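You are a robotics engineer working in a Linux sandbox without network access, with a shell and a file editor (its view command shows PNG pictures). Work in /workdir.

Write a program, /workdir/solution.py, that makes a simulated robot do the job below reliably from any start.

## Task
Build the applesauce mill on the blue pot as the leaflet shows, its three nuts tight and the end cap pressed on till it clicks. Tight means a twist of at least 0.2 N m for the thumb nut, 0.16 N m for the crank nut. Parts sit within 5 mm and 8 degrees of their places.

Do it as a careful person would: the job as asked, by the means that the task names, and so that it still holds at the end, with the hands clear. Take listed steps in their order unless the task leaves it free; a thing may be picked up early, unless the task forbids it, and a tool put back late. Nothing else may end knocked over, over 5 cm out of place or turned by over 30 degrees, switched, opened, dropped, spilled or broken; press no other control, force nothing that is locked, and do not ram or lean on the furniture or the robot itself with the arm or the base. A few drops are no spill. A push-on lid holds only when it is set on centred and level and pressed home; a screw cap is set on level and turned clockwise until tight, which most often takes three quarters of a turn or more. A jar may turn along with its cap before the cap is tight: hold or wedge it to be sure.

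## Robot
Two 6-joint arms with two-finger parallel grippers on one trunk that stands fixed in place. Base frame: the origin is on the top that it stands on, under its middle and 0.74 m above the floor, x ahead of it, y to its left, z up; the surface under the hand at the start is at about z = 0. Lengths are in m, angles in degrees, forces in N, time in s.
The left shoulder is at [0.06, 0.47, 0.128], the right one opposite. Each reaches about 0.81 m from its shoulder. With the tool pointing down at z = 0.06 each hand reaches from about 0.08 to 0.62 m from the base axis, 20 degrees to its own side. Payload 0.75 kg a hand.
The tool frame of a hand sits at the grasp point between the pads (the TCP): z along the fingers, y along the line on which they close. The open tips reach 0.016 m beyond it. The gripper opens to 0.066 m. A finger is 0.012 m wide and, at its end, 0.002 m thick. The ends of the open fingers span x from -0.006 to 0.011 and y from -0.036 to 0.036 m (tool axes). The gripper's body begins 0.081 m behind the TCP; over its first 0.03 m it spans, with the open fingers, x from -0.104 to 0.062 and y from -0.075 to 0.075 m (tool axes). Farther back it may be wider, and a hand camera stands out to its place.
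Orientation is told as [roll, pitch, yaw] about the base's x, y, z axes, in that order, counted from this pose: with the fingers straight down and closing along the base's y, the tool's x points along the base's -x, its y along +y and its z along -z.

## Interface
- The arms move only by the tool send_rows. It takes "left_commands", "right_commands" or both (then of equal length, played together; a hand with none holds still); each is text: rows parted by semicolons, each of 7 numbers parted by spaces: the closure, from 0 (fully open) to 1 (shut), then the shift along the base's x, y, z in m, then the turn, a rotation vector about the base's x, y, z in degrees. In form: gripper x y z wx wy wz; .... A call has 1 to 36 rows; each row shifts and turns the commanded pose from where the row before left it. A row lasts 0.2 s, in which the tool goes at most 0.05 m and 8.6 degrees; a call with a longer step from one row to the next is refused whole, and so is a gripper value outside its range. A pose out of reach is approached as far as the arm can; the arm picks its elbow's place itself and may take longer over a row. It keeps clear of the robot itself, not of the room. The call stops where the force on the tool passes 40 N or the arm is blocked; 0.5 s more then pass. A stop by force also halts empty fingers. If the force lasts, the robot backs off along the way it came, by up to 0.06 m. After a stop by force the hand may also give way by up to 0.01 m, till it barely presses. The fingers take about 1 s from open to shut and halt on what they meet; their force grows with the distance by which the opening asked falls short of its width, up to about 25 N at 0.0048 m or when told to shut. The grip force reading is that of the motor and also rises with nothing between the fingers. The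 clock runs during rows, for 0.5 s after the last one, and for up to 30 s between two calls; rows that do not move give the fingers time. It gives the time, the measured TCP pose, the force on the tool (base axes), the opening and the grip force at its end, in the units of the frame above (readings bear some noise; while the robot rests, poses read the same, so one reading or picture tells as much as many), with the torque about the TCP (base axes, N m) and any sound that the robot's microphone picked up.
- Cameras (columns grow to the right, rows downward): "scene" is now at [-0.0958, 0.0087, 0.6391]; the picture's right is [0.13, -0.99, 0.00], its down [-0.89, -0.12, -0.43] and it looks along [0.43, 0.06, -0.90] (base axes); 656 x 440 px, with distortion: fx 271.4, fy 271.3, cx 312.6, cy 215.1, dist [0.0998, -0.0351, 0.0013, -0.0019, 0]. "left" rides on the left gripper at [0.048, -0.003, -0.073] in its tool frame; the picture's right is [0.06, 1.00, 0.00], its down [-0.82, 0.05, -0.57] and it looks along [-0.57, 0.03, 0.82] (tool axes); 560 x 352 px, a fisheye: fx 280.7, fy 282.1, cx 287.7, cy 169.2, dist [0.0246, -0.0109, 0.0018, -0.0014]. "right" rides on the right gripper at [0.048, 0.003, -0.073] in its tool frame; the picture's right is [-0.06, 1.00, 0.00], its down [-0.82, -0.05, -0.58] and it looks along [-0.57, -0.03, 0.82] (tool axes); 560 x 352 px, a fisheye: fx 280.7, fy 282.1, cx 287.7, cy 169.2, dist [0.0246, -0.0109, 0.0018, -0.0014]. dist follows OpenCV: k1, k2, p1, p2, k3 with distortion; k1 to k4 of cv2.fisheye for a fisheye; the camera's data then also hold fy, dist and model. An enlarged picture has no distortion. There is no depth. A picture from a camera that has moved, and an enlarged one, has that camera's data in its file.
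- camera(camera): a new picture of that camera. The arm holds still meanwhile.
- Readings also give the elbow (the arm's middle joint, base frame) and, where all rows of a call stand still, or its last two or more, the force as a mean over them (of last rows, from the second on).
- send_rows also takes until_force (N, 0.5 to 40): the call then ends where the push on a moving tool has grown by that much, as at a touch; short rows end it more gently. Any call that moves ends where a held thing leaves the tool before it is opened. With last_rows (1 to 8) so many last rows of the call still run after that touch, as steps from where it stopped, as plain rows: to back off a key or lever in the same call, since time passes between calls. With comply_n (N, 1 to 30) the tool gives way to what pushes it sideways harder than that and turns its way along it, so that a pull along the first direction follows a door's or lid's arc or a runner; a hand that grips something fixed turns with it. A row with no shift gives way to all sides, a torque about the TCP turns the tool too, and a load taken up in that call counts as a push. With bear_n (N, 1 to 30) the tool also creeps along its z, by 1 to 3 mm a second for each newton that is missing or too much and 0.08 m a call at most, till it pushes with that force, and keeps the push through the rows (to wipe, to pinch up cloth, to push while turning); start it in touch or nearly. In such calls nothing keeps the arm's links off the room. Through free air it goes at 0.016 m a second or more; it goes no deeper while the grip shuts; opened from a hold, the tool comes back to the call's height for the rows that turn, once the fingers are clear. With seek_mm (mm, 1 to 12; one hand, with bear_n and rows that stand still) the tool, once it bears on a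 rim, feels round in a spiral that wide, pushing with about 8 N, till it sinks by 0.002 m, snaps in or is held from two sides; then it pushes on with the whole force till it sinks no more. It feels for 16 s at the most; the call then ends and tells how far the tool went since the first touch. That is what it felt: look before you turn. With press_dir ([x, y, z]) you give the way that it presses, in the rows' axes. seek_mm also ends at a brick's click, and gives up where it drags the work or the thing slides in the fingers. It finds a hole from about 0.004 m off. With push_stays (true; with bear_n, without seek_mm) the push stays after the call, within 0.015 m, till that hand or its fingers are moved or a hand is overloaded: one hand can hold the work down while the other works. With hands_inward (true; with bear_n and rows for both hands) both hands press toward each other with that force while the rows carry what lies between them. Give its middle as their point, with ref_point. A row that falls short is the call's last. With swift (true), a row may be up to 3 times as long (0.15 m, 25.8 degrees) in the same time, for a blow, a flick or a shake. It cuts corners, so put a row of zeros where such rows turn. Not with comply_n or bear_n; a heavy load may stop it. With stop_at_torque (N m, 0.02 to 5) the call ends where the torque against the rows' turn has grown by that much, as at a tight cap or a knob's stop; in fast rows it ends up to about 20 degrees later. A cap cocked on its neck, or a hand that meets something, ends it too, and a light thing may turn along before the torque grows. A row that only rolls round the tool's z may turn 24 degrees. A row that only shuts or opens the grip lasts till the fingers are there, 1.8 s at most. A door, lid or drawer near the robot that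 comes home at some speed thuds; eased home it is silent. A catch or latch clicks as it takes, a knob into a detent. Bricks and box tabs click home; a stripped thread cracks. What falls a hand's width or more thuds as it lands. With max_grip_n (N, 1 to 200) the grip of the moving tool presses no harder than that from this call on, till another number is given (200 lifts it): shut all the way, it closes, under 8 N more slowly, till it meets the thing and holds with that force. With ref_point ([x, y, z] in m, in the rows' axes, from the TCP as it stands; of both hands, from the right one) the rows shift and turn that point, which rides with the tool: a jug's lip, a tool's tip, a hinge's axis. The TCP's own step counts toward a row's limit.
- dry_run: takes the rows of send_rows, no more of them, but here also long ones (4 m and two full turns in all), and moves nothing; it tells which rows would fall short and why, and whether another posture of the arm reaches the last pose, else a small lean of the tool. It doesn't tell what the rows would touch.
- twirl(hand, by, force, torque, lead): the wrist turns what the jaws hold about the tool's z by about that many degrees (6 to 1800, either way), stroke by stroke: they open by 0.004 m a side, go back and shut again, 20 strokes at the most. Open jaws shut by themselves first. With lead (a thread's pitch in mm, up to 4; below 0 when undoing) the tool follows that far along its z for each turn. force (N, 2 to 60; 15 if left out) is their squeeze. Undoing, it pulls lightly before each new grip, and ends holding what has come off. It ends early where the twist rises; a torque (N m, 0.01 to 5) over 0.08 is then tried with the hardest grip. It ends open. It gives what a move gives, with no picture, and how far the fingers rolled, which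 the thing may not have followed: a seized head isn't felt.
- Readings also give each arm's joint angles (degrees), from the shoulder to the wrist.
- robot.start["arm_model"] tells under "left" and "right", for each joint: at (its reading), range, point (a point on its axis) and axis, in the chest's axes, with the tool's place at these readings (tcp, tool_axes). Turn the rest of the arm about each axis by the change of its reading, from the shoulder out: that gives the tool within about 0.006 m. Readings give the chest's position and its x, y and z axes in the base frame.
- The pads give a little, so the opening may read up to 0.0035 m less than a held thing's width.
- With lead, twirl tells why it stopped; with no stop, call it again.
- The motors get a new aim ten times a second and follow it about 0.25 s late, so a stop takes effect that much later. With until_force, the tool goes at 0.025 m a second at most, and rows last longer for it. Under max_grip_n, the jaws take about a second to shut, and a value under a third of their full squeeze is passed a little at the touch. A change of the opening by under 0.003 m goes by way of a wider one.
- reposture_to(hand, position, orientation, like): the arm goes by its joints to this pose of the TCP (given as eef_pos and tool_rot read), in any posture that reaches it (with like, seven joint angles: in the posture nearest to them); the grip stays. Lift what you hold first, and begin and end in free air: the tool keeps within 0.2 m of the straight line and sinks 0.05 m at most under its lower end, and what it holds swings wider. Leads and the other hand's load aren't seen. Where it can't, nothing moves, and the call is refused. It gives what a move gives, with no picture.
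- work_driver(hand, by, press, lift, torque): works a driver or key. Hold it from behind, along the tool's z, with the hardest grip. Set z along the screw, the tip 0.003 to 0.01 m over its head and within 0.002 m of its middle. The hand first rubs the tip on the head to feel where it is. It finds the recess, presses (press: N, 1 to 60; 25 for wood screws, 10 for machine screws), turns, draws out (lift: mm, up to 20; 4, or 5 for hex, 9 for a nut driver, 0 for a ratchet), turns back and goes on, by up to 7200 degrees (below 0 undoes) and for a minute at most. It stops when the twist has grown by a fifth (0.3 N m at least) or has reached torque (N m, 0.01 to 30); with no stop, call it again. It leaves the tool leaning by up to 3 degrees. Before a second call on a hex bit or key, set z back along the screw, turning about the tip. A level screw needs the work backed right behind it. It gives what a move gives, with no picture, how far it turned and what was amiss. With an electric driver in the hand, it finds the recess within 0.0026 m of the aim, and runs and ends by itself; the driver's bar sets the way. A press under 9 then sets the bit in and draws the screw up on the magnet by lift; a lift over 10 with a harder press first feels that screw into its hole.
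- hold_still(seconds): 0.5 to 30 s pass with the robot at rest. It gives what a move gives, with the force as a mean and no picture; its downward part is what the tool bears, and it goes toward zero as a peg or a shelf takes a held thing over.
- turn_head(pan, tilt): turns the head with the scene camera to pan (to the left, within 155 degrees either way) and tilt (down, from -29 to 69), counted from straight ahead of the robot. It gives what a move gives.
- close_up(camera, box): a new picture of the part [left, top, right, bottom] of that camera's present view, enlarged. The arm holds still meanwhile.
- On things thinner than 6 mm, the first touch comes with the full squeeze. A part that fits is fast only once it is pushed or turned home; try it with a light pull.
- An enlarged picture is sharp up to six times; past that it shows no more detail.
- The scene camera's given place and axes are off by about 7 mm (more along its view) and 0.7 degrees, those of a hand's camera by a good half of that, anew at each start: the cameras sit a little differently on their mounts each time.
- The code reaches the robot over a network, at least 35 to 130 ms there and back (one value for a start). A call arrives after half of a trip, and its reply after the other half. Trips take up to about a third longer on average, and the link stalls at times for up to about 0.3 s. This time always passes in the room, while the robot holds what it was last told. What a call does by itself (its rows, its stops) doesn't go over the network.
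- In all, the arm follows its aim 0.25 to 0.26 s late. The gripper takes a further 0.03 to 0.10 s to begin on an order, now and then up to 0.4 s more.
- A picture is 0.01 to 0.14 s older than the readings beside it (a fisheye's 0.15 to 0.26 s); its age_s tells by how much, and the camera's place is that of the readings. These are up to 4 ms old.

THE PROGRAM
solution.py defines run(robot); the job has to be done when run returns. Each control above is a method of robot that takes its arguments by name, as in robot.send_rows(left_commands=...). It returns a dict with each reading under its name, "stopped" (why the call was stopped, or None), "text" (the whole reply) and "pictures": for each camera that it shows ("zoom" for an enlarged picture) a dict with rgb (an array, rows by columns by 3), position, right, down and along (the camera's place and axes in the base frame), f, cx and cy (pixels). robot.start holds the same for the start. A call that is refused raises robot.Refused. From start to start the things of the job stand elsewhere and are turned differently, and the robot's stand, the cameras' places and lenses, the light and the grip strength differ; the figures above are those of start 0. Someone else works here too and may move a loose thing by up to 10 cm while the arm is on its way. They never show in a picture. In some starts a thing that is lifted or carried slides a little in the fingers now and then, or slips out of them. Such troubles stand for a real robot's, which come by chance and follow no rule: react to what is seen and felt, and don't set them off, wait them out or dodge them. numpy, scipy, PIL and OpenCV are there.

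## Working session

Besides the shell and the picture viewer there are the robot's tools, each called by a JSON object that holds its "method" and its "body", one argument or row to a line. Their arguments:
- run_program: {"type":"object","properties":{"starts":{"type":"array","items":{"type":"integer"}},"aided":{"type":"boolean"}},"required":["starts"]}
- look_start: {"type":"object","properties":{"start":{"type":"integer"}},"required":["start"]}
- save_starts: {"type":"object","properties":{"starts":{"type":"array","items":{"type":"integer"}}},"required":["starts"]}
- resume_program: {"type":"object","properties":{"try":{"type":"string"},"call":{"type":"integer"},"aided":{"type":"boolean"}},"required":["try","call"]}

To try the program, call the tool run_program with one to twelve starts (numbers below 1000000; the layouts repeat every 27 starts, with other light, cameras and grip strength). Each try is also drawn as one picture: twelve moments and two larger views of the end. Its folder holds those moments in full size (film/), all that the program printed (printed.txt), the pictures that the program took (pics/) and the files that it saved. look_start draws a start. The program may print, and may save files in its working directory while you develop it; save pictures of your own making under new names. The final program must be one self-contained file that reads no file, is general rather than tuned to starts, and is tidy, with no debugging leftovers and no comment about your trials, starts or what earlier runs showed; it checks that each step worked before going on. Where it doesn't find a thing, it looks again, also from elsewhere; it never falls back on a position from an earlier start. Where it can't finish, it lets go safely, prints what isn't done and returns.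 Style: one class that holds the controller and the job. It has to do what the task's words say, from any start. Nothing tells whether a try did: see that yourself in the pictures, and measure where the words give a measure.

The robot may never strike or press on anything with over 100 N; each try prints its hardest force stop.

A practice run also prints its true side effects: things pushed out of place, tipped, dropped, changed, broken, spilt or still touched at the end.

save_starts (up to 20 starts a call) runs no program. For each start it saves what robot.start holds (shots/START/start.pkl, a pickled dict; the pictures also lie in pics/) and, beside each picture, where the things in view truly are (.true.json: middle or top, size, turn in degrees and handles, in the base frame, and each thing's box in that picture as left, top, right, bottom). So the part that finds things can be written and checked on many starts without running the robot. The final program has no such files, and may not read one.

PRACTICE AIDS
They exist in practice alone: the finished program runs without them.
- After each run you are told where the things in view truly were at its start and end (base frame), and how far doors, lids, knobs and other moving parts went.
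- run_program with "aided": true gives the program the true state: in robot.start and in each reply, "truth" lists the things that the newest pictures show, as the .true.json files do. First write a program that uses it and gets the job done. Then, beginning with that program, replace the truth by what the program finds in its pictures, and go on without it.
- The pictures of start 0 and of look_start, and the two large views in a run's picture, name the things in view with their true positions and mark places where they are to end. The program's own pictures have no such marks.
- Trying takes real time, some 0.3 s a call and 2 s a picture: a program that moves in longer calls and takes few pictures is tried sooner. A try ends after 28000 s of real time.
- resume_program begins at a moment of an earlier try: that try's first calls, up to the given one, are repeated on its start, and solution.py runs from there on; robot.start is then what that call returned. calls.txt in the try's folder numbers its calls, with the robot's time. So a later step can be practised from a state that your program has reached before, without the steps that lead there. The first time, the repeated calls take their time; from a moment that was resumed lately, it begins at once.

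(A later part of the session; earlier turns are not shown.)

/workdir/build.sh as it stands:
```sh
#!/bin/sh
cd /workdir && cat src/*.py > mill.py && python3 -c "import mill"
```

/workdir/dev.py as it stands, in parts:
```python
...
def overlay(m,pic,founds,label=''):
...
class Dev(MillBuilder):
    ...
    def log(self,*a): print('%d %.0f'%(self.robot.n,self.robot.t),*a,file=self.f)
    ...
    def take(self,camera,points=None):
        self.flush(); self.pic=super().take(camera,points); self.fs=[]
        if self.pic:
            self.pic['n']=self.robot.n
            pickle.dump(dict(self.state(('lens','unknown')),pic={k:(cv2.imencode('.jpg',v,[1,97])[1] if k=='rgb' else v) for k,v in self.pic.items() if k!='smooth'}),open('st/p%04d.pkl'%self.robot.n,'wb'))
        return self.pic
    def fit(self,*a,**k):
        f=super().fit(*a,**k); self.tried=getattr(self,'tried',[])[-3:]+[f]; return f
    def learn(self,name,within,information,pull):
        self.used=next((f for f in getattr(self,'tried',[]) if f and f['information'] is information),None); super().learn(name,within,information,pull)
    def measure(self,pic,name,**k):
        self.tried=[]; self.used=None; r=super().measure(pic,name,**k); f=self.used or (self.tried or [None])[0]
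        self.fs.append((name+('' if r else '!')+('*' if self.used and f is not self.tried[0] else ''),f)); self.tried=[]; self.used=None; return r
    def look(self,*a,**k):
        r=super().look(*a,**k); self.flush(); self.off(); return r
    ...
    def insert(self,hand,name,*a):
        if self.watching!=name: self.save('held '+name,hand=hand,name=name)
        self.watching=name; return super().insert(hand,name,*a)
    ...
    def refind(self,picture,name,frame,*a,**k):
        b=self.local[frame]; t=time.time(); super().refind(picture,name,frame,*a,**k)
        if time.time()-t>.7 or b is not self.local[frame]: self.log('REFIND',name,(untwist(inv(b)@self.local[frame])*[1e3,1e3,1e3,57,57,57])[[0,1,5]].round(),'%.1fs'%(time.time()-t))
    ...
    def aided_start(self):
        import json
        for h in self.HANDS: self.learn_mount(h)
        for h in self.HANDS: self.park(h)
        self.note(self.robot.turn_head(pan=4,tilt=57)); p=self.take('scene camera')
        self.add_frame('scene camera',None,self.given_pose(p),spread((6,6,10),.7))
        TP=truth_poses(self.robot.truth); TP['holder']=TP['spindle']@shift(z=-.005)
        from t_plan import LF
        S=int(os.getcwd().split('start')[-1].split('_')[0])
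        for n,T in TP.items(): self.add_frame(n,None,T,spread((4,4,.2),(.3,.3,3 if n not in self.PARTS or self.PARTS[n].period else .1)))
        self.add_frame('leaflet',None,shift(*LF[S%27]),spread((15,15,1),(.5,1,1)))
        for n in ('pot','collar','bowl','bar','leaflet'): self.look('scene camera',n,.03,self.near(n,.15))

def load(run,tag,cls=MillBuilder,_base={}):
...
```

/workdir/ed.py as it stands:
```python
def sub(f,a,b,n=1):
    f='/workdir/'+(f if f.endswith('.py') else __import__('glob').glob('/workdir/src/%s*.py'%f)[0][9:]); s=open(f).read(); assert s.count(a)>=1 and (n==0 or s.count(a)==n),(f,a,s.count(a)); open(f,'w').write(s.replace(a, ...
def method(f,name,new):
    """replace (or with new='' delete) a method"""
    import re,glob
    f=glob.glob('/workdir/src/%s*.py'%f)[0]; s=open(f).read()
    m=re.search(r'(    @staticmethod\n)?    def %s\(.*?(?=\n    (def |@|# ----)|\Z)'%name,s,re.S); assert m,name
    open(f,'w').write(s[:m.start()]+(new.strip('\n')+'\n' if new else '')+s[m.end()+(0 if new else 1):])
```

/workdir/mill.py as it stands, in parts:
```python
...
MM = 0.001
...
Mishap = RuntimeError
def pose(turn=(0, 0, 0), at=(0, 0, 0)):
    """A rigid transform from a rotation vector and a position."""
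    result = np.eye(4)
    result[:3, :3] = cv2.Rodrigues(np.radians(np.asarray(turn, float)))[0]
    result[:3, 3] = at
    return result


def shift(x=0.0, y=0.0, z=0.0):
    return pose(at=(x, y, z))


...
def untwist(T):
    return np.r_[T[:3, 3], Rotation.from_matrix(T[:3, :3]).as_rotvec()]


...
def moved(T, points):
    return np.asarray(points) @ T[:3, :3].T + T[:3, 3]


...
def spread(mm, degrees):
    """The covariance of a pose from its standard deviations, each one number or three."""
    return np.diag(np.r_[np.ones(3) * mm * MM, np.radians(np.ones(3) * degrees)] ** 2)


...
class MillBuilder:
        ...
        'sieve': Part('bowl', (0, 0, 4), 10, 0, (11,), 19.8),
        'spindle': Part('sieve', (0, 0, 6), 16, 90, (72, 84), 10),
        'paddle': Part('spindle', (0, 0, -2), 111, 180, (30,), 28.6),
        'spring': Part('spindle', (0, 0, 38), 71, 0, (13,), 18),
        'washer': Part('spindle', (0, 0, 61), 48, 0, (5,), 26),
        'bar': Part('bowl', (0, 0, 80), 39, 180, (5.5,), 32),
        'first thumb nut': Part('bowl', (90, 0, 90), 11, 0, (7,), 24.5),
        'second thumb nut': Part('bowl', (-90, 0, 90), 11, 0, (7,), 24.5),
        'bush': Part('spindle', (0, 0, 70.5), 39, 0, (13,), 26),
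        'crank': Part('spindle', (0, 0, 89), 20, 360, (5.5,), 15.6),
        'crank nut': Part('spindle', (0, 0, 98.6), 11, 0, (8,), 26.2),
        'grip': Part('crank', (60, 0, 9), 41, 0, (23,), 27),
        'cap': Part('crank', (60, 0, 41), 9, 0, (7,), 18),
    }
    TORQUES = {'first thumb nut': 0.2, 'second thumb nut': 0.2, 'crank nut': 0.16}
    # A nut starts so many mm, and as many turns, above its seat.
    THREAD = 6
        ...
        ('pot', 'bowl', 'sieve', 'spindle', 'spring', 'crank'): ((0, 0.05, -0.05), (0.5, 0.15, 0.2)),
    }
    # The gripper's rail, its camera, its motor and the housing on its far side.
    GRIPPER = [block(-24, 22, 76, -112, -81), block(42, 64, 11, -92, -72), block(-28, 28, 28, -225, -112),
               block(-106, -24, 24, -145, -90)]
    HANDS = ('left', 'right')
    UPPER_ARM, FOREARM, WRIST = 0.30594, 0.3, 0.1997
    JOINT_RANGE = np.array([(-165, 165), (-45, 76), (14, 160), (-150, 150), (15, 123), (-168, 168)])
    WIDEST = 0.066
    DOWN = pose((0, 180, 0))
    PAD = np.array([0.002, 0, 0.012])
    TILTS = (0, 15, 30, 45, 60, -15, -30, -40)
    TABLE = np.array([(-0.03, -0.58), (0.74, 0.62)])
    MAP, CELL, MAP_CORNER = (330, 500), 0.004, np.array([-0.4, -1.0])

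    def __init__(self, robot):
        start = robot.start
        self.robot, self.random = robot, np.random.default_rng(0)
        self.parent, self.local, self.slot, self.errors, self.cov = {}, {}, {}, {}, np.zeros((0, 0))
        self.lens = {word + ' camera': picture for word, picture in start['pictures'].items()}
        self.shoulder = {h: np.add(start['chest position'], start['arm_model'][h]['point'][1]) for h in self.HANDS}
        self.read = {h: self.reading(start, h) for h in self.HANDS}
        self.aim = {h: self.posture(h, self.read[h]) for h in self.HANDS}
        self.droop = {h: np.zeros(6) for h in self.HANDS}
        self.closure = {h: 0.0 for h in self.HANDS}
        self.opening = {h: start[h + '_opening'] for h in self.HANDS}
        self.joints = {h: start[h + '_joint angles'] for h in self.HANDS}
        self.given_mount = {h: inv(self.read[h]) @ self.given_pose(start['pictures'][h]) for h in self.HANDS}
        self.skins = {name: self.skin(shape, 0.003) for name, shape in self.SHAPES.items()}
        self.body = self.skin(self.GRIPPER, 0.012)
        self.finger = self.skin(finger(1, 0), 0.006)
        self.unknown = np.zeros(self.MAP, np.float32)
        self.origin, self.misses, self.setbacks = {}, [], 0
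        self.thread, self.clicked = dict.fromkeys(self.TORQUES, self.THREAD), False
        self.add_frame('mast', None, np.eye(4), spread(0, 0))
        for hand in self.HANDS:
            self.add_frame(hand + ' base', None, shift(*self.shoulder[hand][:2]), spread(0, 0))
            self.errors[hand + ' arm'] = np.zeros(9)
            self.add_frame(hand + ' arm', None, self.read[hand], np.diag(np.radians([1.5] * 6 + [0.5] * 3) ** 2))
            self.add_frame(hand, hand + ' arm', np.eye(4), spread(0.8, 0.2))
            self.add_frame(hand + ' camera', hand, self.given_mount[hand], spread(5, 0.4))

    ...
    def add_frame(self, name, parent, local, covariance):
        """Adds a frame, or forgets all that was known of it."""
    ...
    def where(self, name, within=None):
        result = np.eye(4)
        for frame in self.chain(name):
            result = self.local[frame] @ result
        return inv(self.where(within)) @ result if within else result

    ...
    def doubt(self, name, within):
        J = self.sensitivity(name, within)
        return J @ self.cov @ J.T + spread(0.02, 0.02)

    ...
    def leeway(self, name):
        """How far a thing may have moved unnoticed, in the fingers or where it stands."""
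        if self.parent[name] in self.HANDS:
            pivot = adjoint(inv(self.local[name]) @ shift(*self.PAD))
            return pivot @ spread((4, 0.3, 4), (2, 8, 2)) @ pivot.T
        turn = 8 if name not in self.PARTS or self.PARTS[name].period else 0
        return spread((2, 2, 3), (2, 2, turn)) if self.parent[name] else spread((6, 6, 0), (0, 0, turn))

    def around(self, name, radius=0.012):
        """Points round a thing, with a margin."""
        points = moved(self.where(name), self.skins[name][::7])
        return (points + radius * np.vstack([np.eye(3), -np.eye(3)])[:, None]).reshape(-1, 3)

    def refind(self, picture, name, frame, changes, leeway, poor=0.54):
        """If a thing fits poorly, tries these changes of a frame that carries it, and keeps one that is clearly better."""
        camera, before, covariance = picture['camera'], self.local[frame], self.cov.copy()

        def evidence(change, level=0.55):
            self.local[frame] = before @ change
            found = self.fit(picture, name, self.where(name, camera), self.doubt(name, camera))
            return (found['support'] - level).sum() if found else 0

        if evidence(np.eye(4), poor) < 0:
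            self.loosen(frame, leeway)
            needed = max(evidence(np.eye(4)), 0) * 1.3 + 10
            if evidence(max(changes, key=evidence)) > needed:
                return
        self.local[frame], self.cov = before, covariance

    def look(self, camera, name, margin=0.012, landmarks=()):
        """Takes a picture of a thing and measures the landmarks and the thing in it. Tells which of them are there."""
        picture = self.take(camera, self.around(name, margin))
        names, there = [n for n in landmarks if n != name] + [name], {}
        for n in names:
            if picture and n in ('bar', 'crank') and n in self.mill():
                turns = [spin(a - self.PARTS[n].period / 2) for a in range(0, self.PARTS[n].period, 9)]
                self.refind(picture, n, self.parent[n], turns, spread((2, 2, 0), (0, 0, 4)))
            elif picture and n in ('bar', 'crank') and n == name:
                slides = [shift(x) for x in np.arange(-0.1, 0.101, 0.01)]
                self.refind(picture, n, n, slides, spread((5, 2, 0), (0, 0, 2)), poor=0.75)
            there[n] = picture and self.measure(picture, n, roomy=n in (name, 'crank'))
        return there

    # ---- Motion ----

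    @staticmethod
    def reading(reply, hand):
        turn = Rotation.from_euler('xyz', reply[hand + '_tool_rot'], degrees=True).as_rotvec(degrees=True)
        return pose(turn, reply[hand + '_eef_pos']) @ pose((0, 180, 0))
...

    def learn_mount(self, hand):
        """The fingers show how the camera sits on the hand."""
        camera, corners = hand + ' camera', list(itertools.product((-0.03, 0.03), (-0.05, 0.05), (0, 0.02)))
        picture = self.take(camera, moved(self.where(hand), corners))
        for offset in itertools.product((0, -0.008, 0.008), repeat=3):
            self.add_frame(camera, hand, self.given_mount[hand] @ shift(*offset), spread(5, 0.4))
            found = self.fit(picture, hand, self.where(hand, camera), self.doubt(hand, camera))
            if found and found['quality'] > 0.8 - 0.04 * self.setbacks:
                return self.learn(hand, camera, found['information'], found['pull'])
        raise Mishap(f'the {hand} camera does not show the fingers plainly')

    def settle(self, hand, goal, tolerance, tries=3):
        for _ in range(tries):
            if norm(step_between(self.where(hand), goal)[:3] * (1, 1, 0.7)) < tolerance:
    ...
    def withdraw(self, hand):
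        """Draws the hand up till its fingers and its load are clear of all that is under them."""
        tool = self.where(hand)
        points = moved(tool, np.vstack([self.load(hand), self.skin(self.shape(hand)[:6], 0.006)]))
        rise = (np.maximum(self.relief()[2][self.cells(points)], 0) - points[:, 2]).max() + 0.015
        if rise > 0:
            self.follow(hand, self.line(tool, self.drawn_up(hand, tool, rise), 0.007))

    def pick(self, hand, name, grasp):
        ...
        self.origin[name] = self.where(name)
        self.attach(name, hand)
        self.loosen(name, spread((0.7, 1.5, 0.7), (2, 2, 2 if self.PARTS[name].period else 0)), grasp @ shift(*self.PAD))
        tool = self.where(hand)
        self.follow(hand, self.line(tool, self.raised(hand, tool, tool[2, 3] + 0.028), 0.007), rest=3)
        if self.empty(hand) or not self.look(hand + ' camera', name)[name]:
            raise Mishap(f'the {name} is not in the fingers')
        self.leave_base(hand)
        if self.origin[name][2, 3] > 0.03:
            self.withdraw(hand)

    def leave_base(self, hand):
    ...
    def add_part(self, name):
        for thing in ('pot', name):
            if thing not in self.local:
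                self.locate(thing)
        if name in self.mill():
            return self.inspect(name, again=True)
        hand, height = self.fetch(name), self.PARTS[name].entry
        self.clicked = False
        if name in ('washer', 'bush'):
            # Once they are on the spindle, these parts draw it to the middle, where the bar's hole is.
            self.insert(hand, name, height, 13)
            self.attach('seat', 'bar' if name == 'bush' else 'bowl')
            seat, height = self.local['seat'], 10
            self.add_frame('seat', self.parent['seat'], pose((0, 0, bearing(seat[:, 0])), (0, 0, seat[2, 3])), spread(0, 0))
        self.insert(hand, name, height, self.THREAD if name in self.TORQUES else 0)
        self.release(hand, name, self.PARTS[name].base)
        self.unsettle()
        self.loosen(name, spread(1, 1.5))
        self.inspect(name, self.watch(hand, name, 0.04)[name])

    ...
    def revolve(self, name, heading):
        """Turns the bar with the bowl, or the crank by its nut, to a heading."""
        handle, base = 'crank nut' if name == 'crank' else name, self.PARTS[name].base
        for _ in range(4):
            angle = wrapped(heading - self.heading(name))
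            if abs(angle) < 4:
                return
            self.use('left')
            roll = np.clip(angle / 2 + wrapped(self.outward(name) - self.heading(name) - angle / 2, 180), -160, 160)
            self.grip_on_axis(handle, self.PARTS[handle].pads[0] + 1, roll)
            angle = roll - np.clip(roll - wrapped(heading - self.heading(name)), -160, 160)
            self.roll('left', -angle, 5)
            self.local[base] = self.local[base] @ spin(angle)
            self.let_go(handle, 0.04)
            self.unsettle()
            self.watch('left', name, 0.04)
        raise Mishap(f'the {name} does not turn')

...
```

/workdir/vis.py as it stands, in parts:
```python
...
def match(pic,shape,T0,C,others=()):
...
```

View /workdir/v/b.jpg

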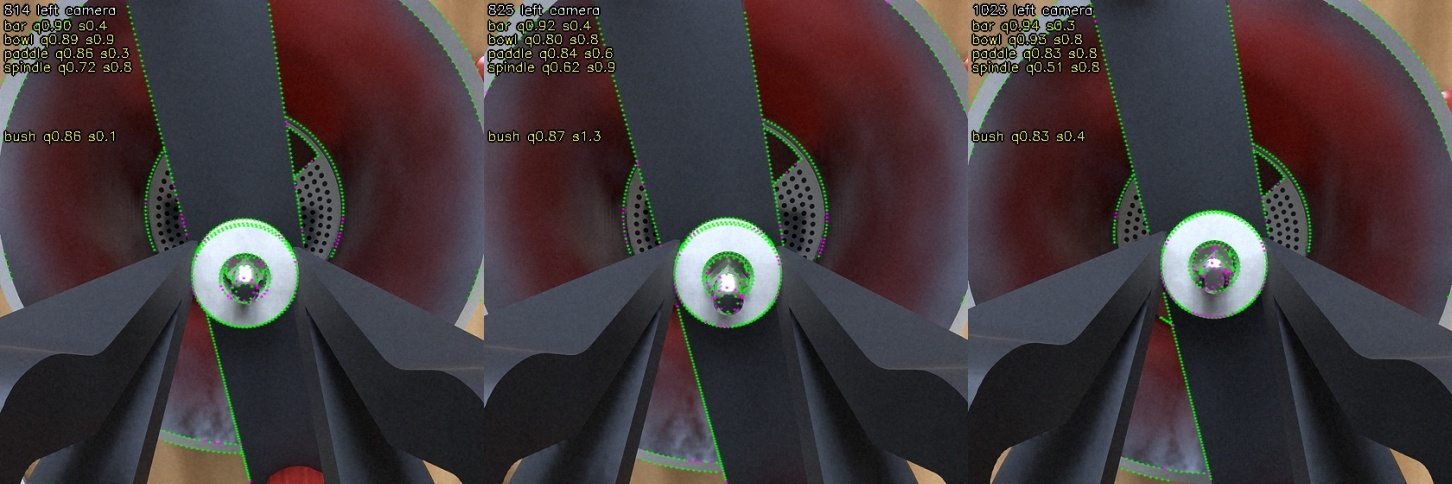

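```bash
cd /workdir && ls runs/033_start201 runs | head -40 | tr '\n' ' '; cat ed.py; cat full.py; for d in runs/033* runs/032*; do python3 - $d <<'E'
import sys,re
d=sys.argv[1]; Y={}; out=[]; tag=''
def w(a): return (a+90)%180-90
for l in open(d+'/log.txt'):
    m=re.match(r'(\d+) \d+ TRUE (pot|bar|crank) \[.*?\] yaw (\S+)',l)
    if m: Y[m[2]]=float(m[3])
    m=re.match(r'(\d+) \d+ SAVE (before (crank|crank nut|grip|cap)|press) wall',l)
    if m and 'bar' in Y: out.append('%s:%d/%s'%(m[2][-5:],w(Y['bar']-Y['pot']),'%d'%w(Y['crank']-Y['bar']) if 'crank' in Y else ''))
print(d[5:],*out)
E
done
```

```text
runs: 002_start1 004_start1 005_start3 006_start0 006_start1 006_start2 006_start3 006_start4 006_start5 007_start0 007_start3 007_start4 007_start7 008_start0 008_start3 009_start14 009_start3 010_start0 010_start1 010_start3 010_start4 011_start0 012_start0 012_start3 013_start0 013_start3 014_start14 014_start9 015_start0 015_start3 015_start4 015_start7 016_start108 016_start109 016_start110 016_start111 017_start112 017_start113 017_start115 def sub(f,a,b,n=1):
    f='/workdir/'+(f if f.endswith('.py') else __import__('glob').glob('/workdir/src/%s*.py'%f)[0][9:]); s=open(f).read(); assert s.count(a)>=1 and (n==0 or s.count(a)==n),(f,a,s.count(a)); open(f,'w').write(s.replace(a,b))
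def method(f,name,new):
    """replace (or with new='' delete) a method"""
    import re,glob
    f=glob.glob('/workdir/src/%s*.py'%f)[0]; s=open(f).read()
    m=re.search(r'(    @staticmethod\n)?    def %s\(.*?(?=\n    (def |@|# ----)|\Z)'%name,s,re.S); assert m,name
    open(f,'w').write(s[:m.start()]+(new.strip('\n')+'\n' if new else '')+s[m.end()+(0 if new else 1):])
import sys; sys.path.insert(0,'/workdir')
from dev import *
def run(robot):
    Dev(robot).build()
033_start190 crank:-3/ k nut:-3/-16  grip:-5/32 e cap:-5/0 press:-5/1
033_start192 crank:3/ k nut:3/-78  grip:3/-57 e cap:4/-1 press:4/-1
033_start193
033_start196 crank:-2/ k nut:-2/18  grip:-2/28  grip:-2/28 e cap:-2/-4 press:-2/-5
033_start197
033_start198 crank:2/ k nut:2/15  grip:2/-51 e cap:2/2 press:2/0
033_start201 crank:1/ k nut:1/-60  grip:1/36 e cap:1/-1 press:1/-2
033_start202 crank:-2/ k nut:-2/-59  grip:-3/40 e cap:-3/-4 press:-3/-5
033_start204 crank:1/ k nut:1/-89  grip:1/-61 e cap:1/-3 press:1/-2
033_start205 crank:1/ k nut:1/29  grip:-1/-48 e cap:0/3 press:0/4
033_start206 crank:-1/ k nut:-1/-81  grip:0/31 e cap:1/-1 press:1/-2
033_start211 crank:-2/ k nut:-2/74  grip:-3/26 e cap:-3/2 press:-3/1
032_start189 crank:-3/ k nut:-3/-62  grip:-5/27 e cap:-4/-5 press:-4/-3
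032_start190 crank:1/ k nut:1/-4  grip:0/30 e cap:0/-22 press:0/-22 press:0/-22 press:0/-22 press:0/-22 press:0/-22 press:0/-22
032_start191 crank:2/ k nut:2/-31  grip:2/-70 e cap:2/0 press:2/0
032_start194 crank:-2/ k nut:-2/-73  grip:-4/24 e cap:-3/-6 press:-3/-1
032_start195 crank:-1/ k nut:-1/-31  grip:-2/-35 e cap:-2/-1 press:-2/2
032_start197
032_start199 crank:1/ k nut:1/69  grip:0/-72 e cap:0/-1 press:0/0
032_start200 crank:-1/ k nut:-1/-31  grip:-7/21 e cap:-7/4 press:-7/4
032_start203 crank:0/ k nut:0/1  grip:0/22 e cap:2/-2 press:2/0
032_start207 crank:0/ k nut:0/-75  grip:-1/13 e cap:-1/0 press:-1/2
032_start211
032_start215 crank:2/ k nut:1/-72  grip:-1/89 e cap:0/-2 press:0/-2
```

```bash
cd /workdir && cat > /tmp/e.py <<'E'
import sys; sys.path.insert(0,'/workdir')
from ed import *
method('60','learn_mount','''
    def learn_mount(self, hand):
        """The fingers show how the camera sits on the hand."""
        camera, corners = hand + ' camera', list(itertools.product((-0.03, 0.03), (-0.05, 0.05), (0, 0.02)))
        picture, fits = self.take(camera, moved(self.where(hand), corners)), []
        for offset in itertools.product((0, -0.008, 0.008), repeat=3):
            self.add_frame(camera, hand, self.given_mount[hand] @ shift(*offset), spread(5, 0.4))
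            fits.append((self.fit(picture, hand, self.where(hand, camera), self.doubt(hand, camera)), self.local[camera]))
        found, self.local[camera] = max(fits, key=lambda fit: fit[0]['quality'] if fit[0] else 0)
        if not found or found['quality'] < 0.85 - 0.04 * self.setbacks:
            raise Mishap(f'the {hand} camera does not show the fingers plainly')
        self.learn(hand, camera, found['information'], found['pull'])
''')
sub('00',"39, 0, (13,), 26)","39, 0, (15,), 26)")
sub('60',"self.insert(hand, name, height, self.THREAD if name in self.TORQUES else 0)","self.insert(hand, name, height, self.THREAD if name in self.TORQUES else 2 * (name == 'bush'))")
sub('60',"if abs(angle) < 4:","if abs(angle) < 2.5 + self.setbacks:")
sub('20',"""            there[n] = picture and self.measure(picture, n, roomy=n in (name, 'crank'))
""","""            there[n] = picture and self.measure(picture, n, roomy=n in (name, 'crank'))
        if there[name] is False and camera == f'{self.parent[name]} camera':
            pads = inv(self.local[name]) @ shift(*self.PAD)
            slips = [shift(z=-drop * MM) @ pads @ pose((0, swing, 0)) @ inv(pads)
                     for drop, swing in itertools.product(range(0, 36, 7), range(-30, 31, 15))]
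            self.refind(picture, name, name, slips, self.leeway(name), level=0.45)
            there[name] = self.measure(picture, name)
""")
sub('20',"""    def refind(self, picture, name, frame, changes, leeway, poor=0.54):""","""    def refind(self, picture, name, frame, changes, leeway, poor=0.54, level=0.55):""")
sub('20',"def evidence(change, level=0.55):","def evidence(change, level=level):")
E
python3 /tmp/e.py && ./build.sh && cat > t_tmp.py <<'E'
from dev import *
ims=[]
for n in (167,184,187):
  for k in range(3):
    m=load('033_start197',n); m.random=np.random.default_rng(k); b=m.local['spindle']; m.take=lambda *a:m.pic; t=time.time()
    r=m.look('right camera','spindle'); f=m.fit(m.pic,'spindle',m.where('spindle','right camera'),spread(.1,.1))
    print(n,r,untwist(inv(b)@m.local['spindle'])*[1e3,1e3,1e3,57,57,57],f['quality'],time.time()-t)
  ims.append(overlay(m,m.pic,[('spindle',f)]))
cv2.imwrite('v/a.jpg',np.hstack(ims))
E
OMP_NUM_THREADS=1 python3 t_tmp.py
```

```text
167 {'spindle': False} [ 0.  0.  0.  0. -0.  0.] 0.20397541 1.685271978378296
167 {'spindle': False} [ 0.  0.  0.  0. -0.  0.] 0.20383531 1.6278762817382812
167 {'spindle': False} [ 0.  0.  0.  0. -0.  0.] 0.20385578 1.6722691059112549
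184 {'spindle': False} [-0. -0.  0. -0.  0.  0.] 0.29078835 1.1146306991577148
184 {'spindle': False} [-0. -0.  0. -0.  0.  0.] 0.2835699 1.091348648071289
184 {'spindle': False} [-0. -0.  0. -0.  0.  0.] 0.28418434 1.0304455757141113
187 {'spindle': True} [ 2.14  3.74  0.91  3.28 -1.46  4.01] 0.45907056 0.22147274017333984
187 {'spindle': True} [ 2.82  4.04 -0.1   3.57 -2.4   4.03] 0.4587194 0.21898484230041504
187 {'spindle': True} [ 2.86  4.14 -0.05  3.66 -2.34  4.07] 0.4577142 0.21799063682556152
```

View /workdir/v/a.jpg

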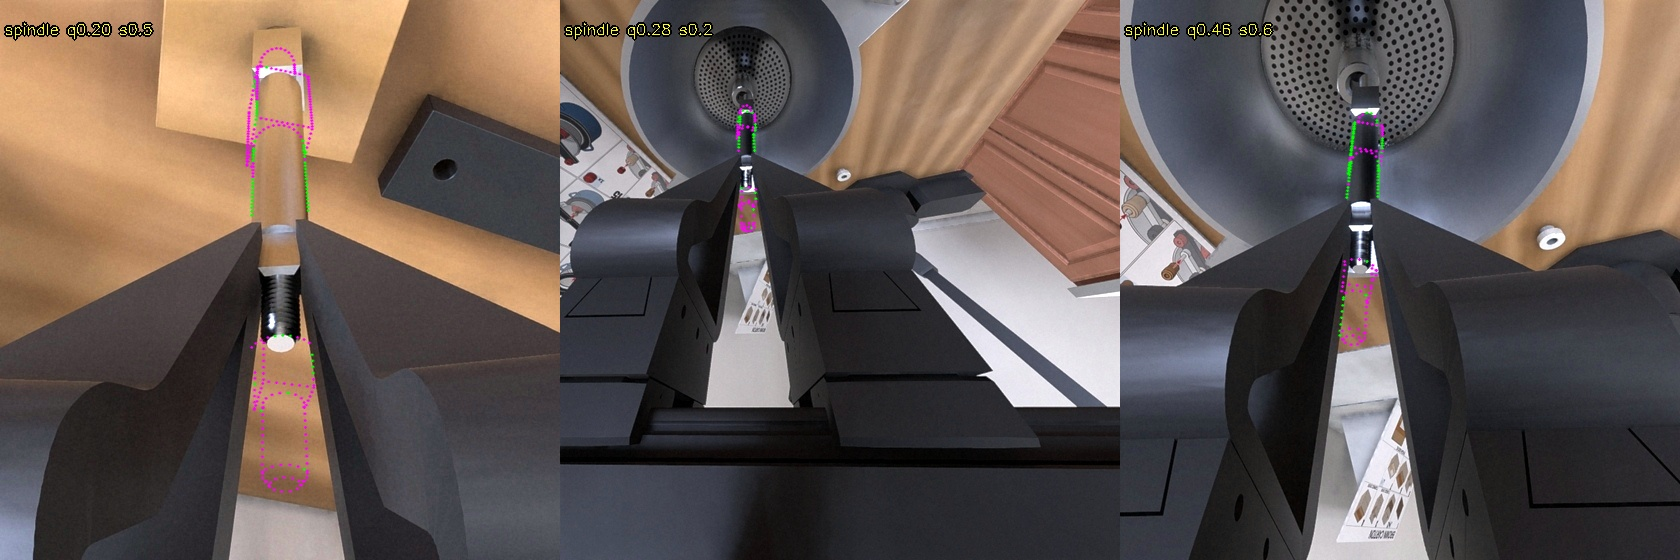

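```bash
cd /workdir && cat > t_tmp.py <<'E'
from dev import *
ims=[]
name='spindle'
for n in (167,184,187):
    m=load('033_start197',n); b=m.local[name]; cam='right camera'
    pads = inv(m.local[name]) @ shift(*m.PAD); res=[]
    for lw in (m.leeway(name), m.leeway(name)+spread(0,(0,0,15))):
      res=[]
      for drop, swing in itertools.product(range(0, 36, 7), range(-30, 31, 15)):
        f=m.fit(m.pic,name,m.where(name,cam)@shift(z=-drop * MM) @ pads @ pose((0, swing, 0)) @ inv(pads),m.doubt(name,cam)+lw)
        if f: res.append(((f['support']-.45).sum(),f['quality'],drop,swing,untwist(inv(m.where(name,cam))@f['pose'])*[1e3,1e3,1e3,57,57,57],f))
      res.sort(key=lambda r:-r[0])
      for r in res[:3]: print(n,*r[:5])
    ims.append(overlay(m,m.pic,[('spindle',res[0][5])]))
cv2.imwrite('v/a.jpg',np.hstack(ims))
E
OMP_NUM_THREADS=1 python3 t_tmp.py
```

```text
167 34.085625 0.6100264 28 0 [  3.79   1.26 -26.25   0.58  -2.78  11.6 ]
167 19.53308 0.53038305 14 -15 [ 18.97   4.01 -11.81   2.27 -14.86   6.39]
167 18.447697 0.5288363 14 15 [ 17.4    3.89 -17.67   1.9  -11.11   6.82]
167 71.76767 0.75539434 14 0 [  0.72   0.82 -21.69   0.53  -0.88  16.3 ]
167 70.05748 0.74435914 21 0 [  0.77   0.85 -21.93   0.54  -0.77  16.36]
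167 48.805687 0.6516764 28 0 [  1.23   0.97 -22.75   0.59  -1.1   16.53]
184 7.730212 0.5322363 14 30 [-46.19 -11.21 -13.78  -5.51  31.57   5.94]
184 6.486381 0.52207094 21 30 [-31.5   -7.88 -23.11  -8.04  28.76  -2.71]
184 6.020612 0.51841605 28 -15 [ 31.9    7.43 -24.49   4.93 -23.07   2.3 ]
184 9.968391 0.5761822 14 0 [ 20.23   5.72 -12.32   3.62 -15.24   8.22]
184 9.848744 0.5525911 14 30 [-46.07 -11.45 -13.79  -4.7   31.62   9.35]
184 9.4971485 0.54997003 28 30 [-31.16  -9.92 -23.61  -6.49  30.7   10.16]
187 11.939346 0.5346762 14 -15 [ 19.56   5.97  -7.76   3.95 -17.42   5.12]
187 11.09395 0.5206621 14 0 [ -4.59   1.44 -19.24   1.46   0.65   4.49]
187 8.319592 0.50817895 14 15 [ -3.96   2.18 -22.18   1.24   3.47   5.57]
187 20.248318 0.5936051 21 15 [ -2.95   2.81 -24.47   1.72   3.06  12.27]
187 20.201984 0.5820391 14 0 [ -3.28   2.74 -22.29   1.97   1.81  12.92]
187 19.639105 0.5826967 21 0 [ -3.16   2.58 -22.9    1.76   2.14  11.39]
```

View /workdir/v/a.jpg

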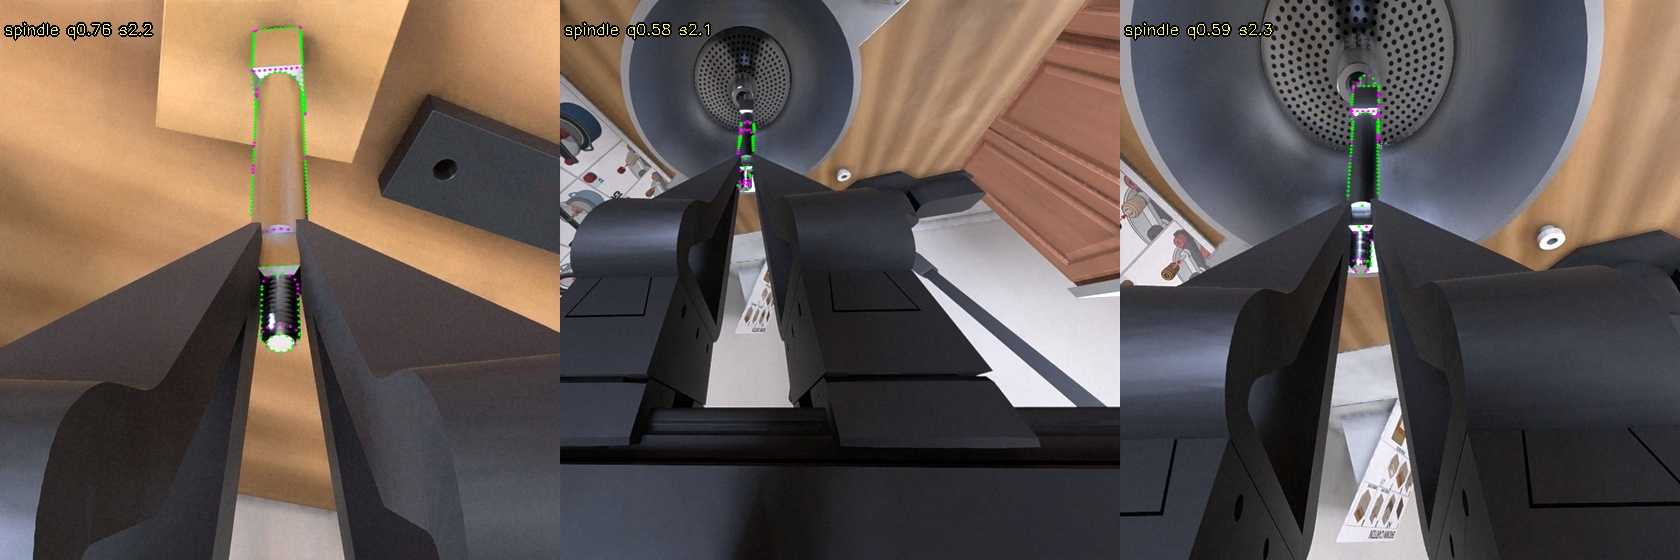

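```bash
cd /workdir && cat > /tmp/e.py <<'E'
import sys; sys.path.insert(0,'/workdir')
from ed import *
sub('20',"""            pads = inv(self.local[name]) @ shift(*self.PAD)
            slips = [shift(z=-drop * MM) @ pads @ pose((0, swing, 0)) @ inv(pads)
                     for drop, swing in itertools.product(range(0, 36, 7), range(-30, 31, 15))]
            self.refind(picture, name, name, slips, self.leeway(name), level=0.45)
            there[name] = self.measure(picture, name)
""","""            there[name] = self.regain(camera, name)
""")
sub('20',"""    def look(self""","""    def regain(self, camera, name):
        \"\"\"Looks for a part that has slid or swung a long way in the fingers. Tells whether it is still there.\"\"\"
        picture, pads = self.take(camera, self.around(name, 0.02)), inv(self.local[name]) @ shift(*self.PAD)
        slips = [shift(z=-drop * MM) @ pads @ pose((0, swing, 0)) @ inv(pads)
                 for drop, swing in itertools.product(range(0, 36, 7), range(-30, 31, 15))]
        self.refind(picture, name, name, slips, self.leeway(name) + spread(0, (0, 0, 15 * (name == 'spindle'))))
        return self.measure(picture, name)

    def look(self""")
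sub('20',"poor=0.54, level=0.55):","poor=0.54):")
sub('20',"def evidence(change, level=level):","def evidence(change, level=0.55):")
sub('60',"""        if self.origin[name][2, 3] > 0.03:
            self.withdraw(hand)
""","""        self.withdraw(hand)
""")
method('10','assume','')
E
python3 /tmp/e.py && ./build.sh && cat > t_tmp.py <<'E'
from dev import *
for n in (167,):
  for k in range(4):
    m=load('033_start197',n); m.random=np.random.default_rng(k); b=m.local['spindle']; m.take=lambda *a:m.pic; t=time.time()
    r=m.look('right camera','spindle'); f=m.fit(m.pic,'spindle',m.where('spindle','right camera'),spread(.1,.1))
    print(n,r,untwist(inv(b)@m.local['spindle'])*[1e3,1e3,1e3,57,57,57],f['quality'],time.time()-t)
import glob
E=[]
for d in sorted(glob.glob('runs/03[23]*')):
    ps=sorted(glob.glob(d+'/st/p[01]*.pkl')); m=load(d[5:],int(ps[-1][-8:-4]))
    if int(ps[-1][-8:-4])>800: E+=[np.degrees(m.errors[h+' arm']) for h in m.HANDS]
E=np.array(E); print(E.mean(0),E.std(0),abs(E).max(0),sep='\n'); print(np.corrcoef(E.T))
E
OMP_NUM_THREADS=1 python3 t_tmp.py
```

```text
167 {'spindle': True} [  0.76   0.76 -21.72   0.45  -0.87  15.75] 0.77367496 1.6912081241607666
167 {'spindle': True} [  0.77   0.85 -21.95   0.54  -0.76  16.4 ] 0.78055465 1.5371286869049072
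167 {'spindle': True} [  0.7    0.81 -21.66   0.53  -0.88  16.28] 0.77967715 1.531005859375
167 {'spindle': False} [ 0.  0.  0.  0. -0.  0.] 0.20380858 1.4956393241882324
[ 0.1   0.12  0.    0.11  0.15  0.05  0.03 -0.25 -0.03]
[0.83 0.45 0.51 2.3  1.08 2.   0.23 0.17 0.18]
[1.93 1.73 1.7  4.9  2.46 5.03 0.86 0.59 0.47]
[[ 1.    0.16 -0.13 -0.86  0.09  0.18 -0.41 -0.02 -0.17]
 [ 0.16  1.   -0.93 -0.03  0.03  0.01 -0.75 -0.13  0.11]
 [-0.13 -0.93  1.    0.01 -0.05 -0.02  0.77 -0.05 -0.11]
 [-0.86 -0.03  0.01  1.   -0.01 -0.15  0.28 -0.03  0.22]
 [ 0.09  0.03 -0.05 -0.01  1.    0.15 -0.05  0.14 -0.17]
 [ 0.18  0.01 -0.02 -0.15  0.15  1.    0.14 -0.06 -0.01]
 [-0.41 -0.75  0.77  0.28 -0.05  0.14  1.    0.1  -0.06]
 [-0.02 -0.13 -0.05 -0.03  0.14 -0.06  0.1   1.    0.05]
 [-0.17  0.11 -0.11  0.22 -0.17 -0.01 -0.06  0.05  1.  ]]
```

```bash
cd /workdir && cat > /tmp/e.py <<'E'
import sys; sys.path.insert(0,'/workdir')
from ed import *
sub('20',"""            needed = max(evidence(np.eye(4)), 0) * 1.3 + 10
            if evidence(max(changes, key=evidence)) > needed:
                return
""","""            scores = [evidence(change) for change in changes]
            if max(scores) > max(evidence(np.eye(4)), 0) * 1.3 + 10:
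                self.local[frame] = before @ changes[np.argmax(scores)]
                return
""")
sub('20',"        return self.measure(picture, name)\n","        return self.measure(picture, name, roomy=True)\n")
sub('00',"np.diag(np.radians([1.5] * 6 + [0.5] * 3) ** 2))","np.diag(np.radians(self.JOINT_ERRORS) ** 2))")
sub('00',"    WIDEST = 0.066\n","    JOINT_ERRORS = (1.5, 1.5, 1.5, 2.5, 1.5, 2.5, 0.5, 0.5, 0.5)\n    WIDEST = 0.066\n")
E
python3 /tmp/e.py && ./build.sh && OMP_NUM_THREADS=1 python3 t_tmp.py | head -4; cp full.py solution.py
```

```text
167 {'spindle': True} [  0.77   0.86 -21.96   0.54  -0.75  16.45] 0.78016835 1.7576961517333984
167 {'spindle': True} [  0.77   0.87 -21.97   0.54  -0.75  16.48] 0.7826678 1.699296474456787
167 {'spindle': True} [  0.77   0.84 -21.91   0.54  -0.78  16.31] 0.77800155 1.5955467224121094
167 {'spindle': True} [  0.73   0.81 -21.73   0.5   -0.87  16.17] 0.7816632 1.5273158550262451
```

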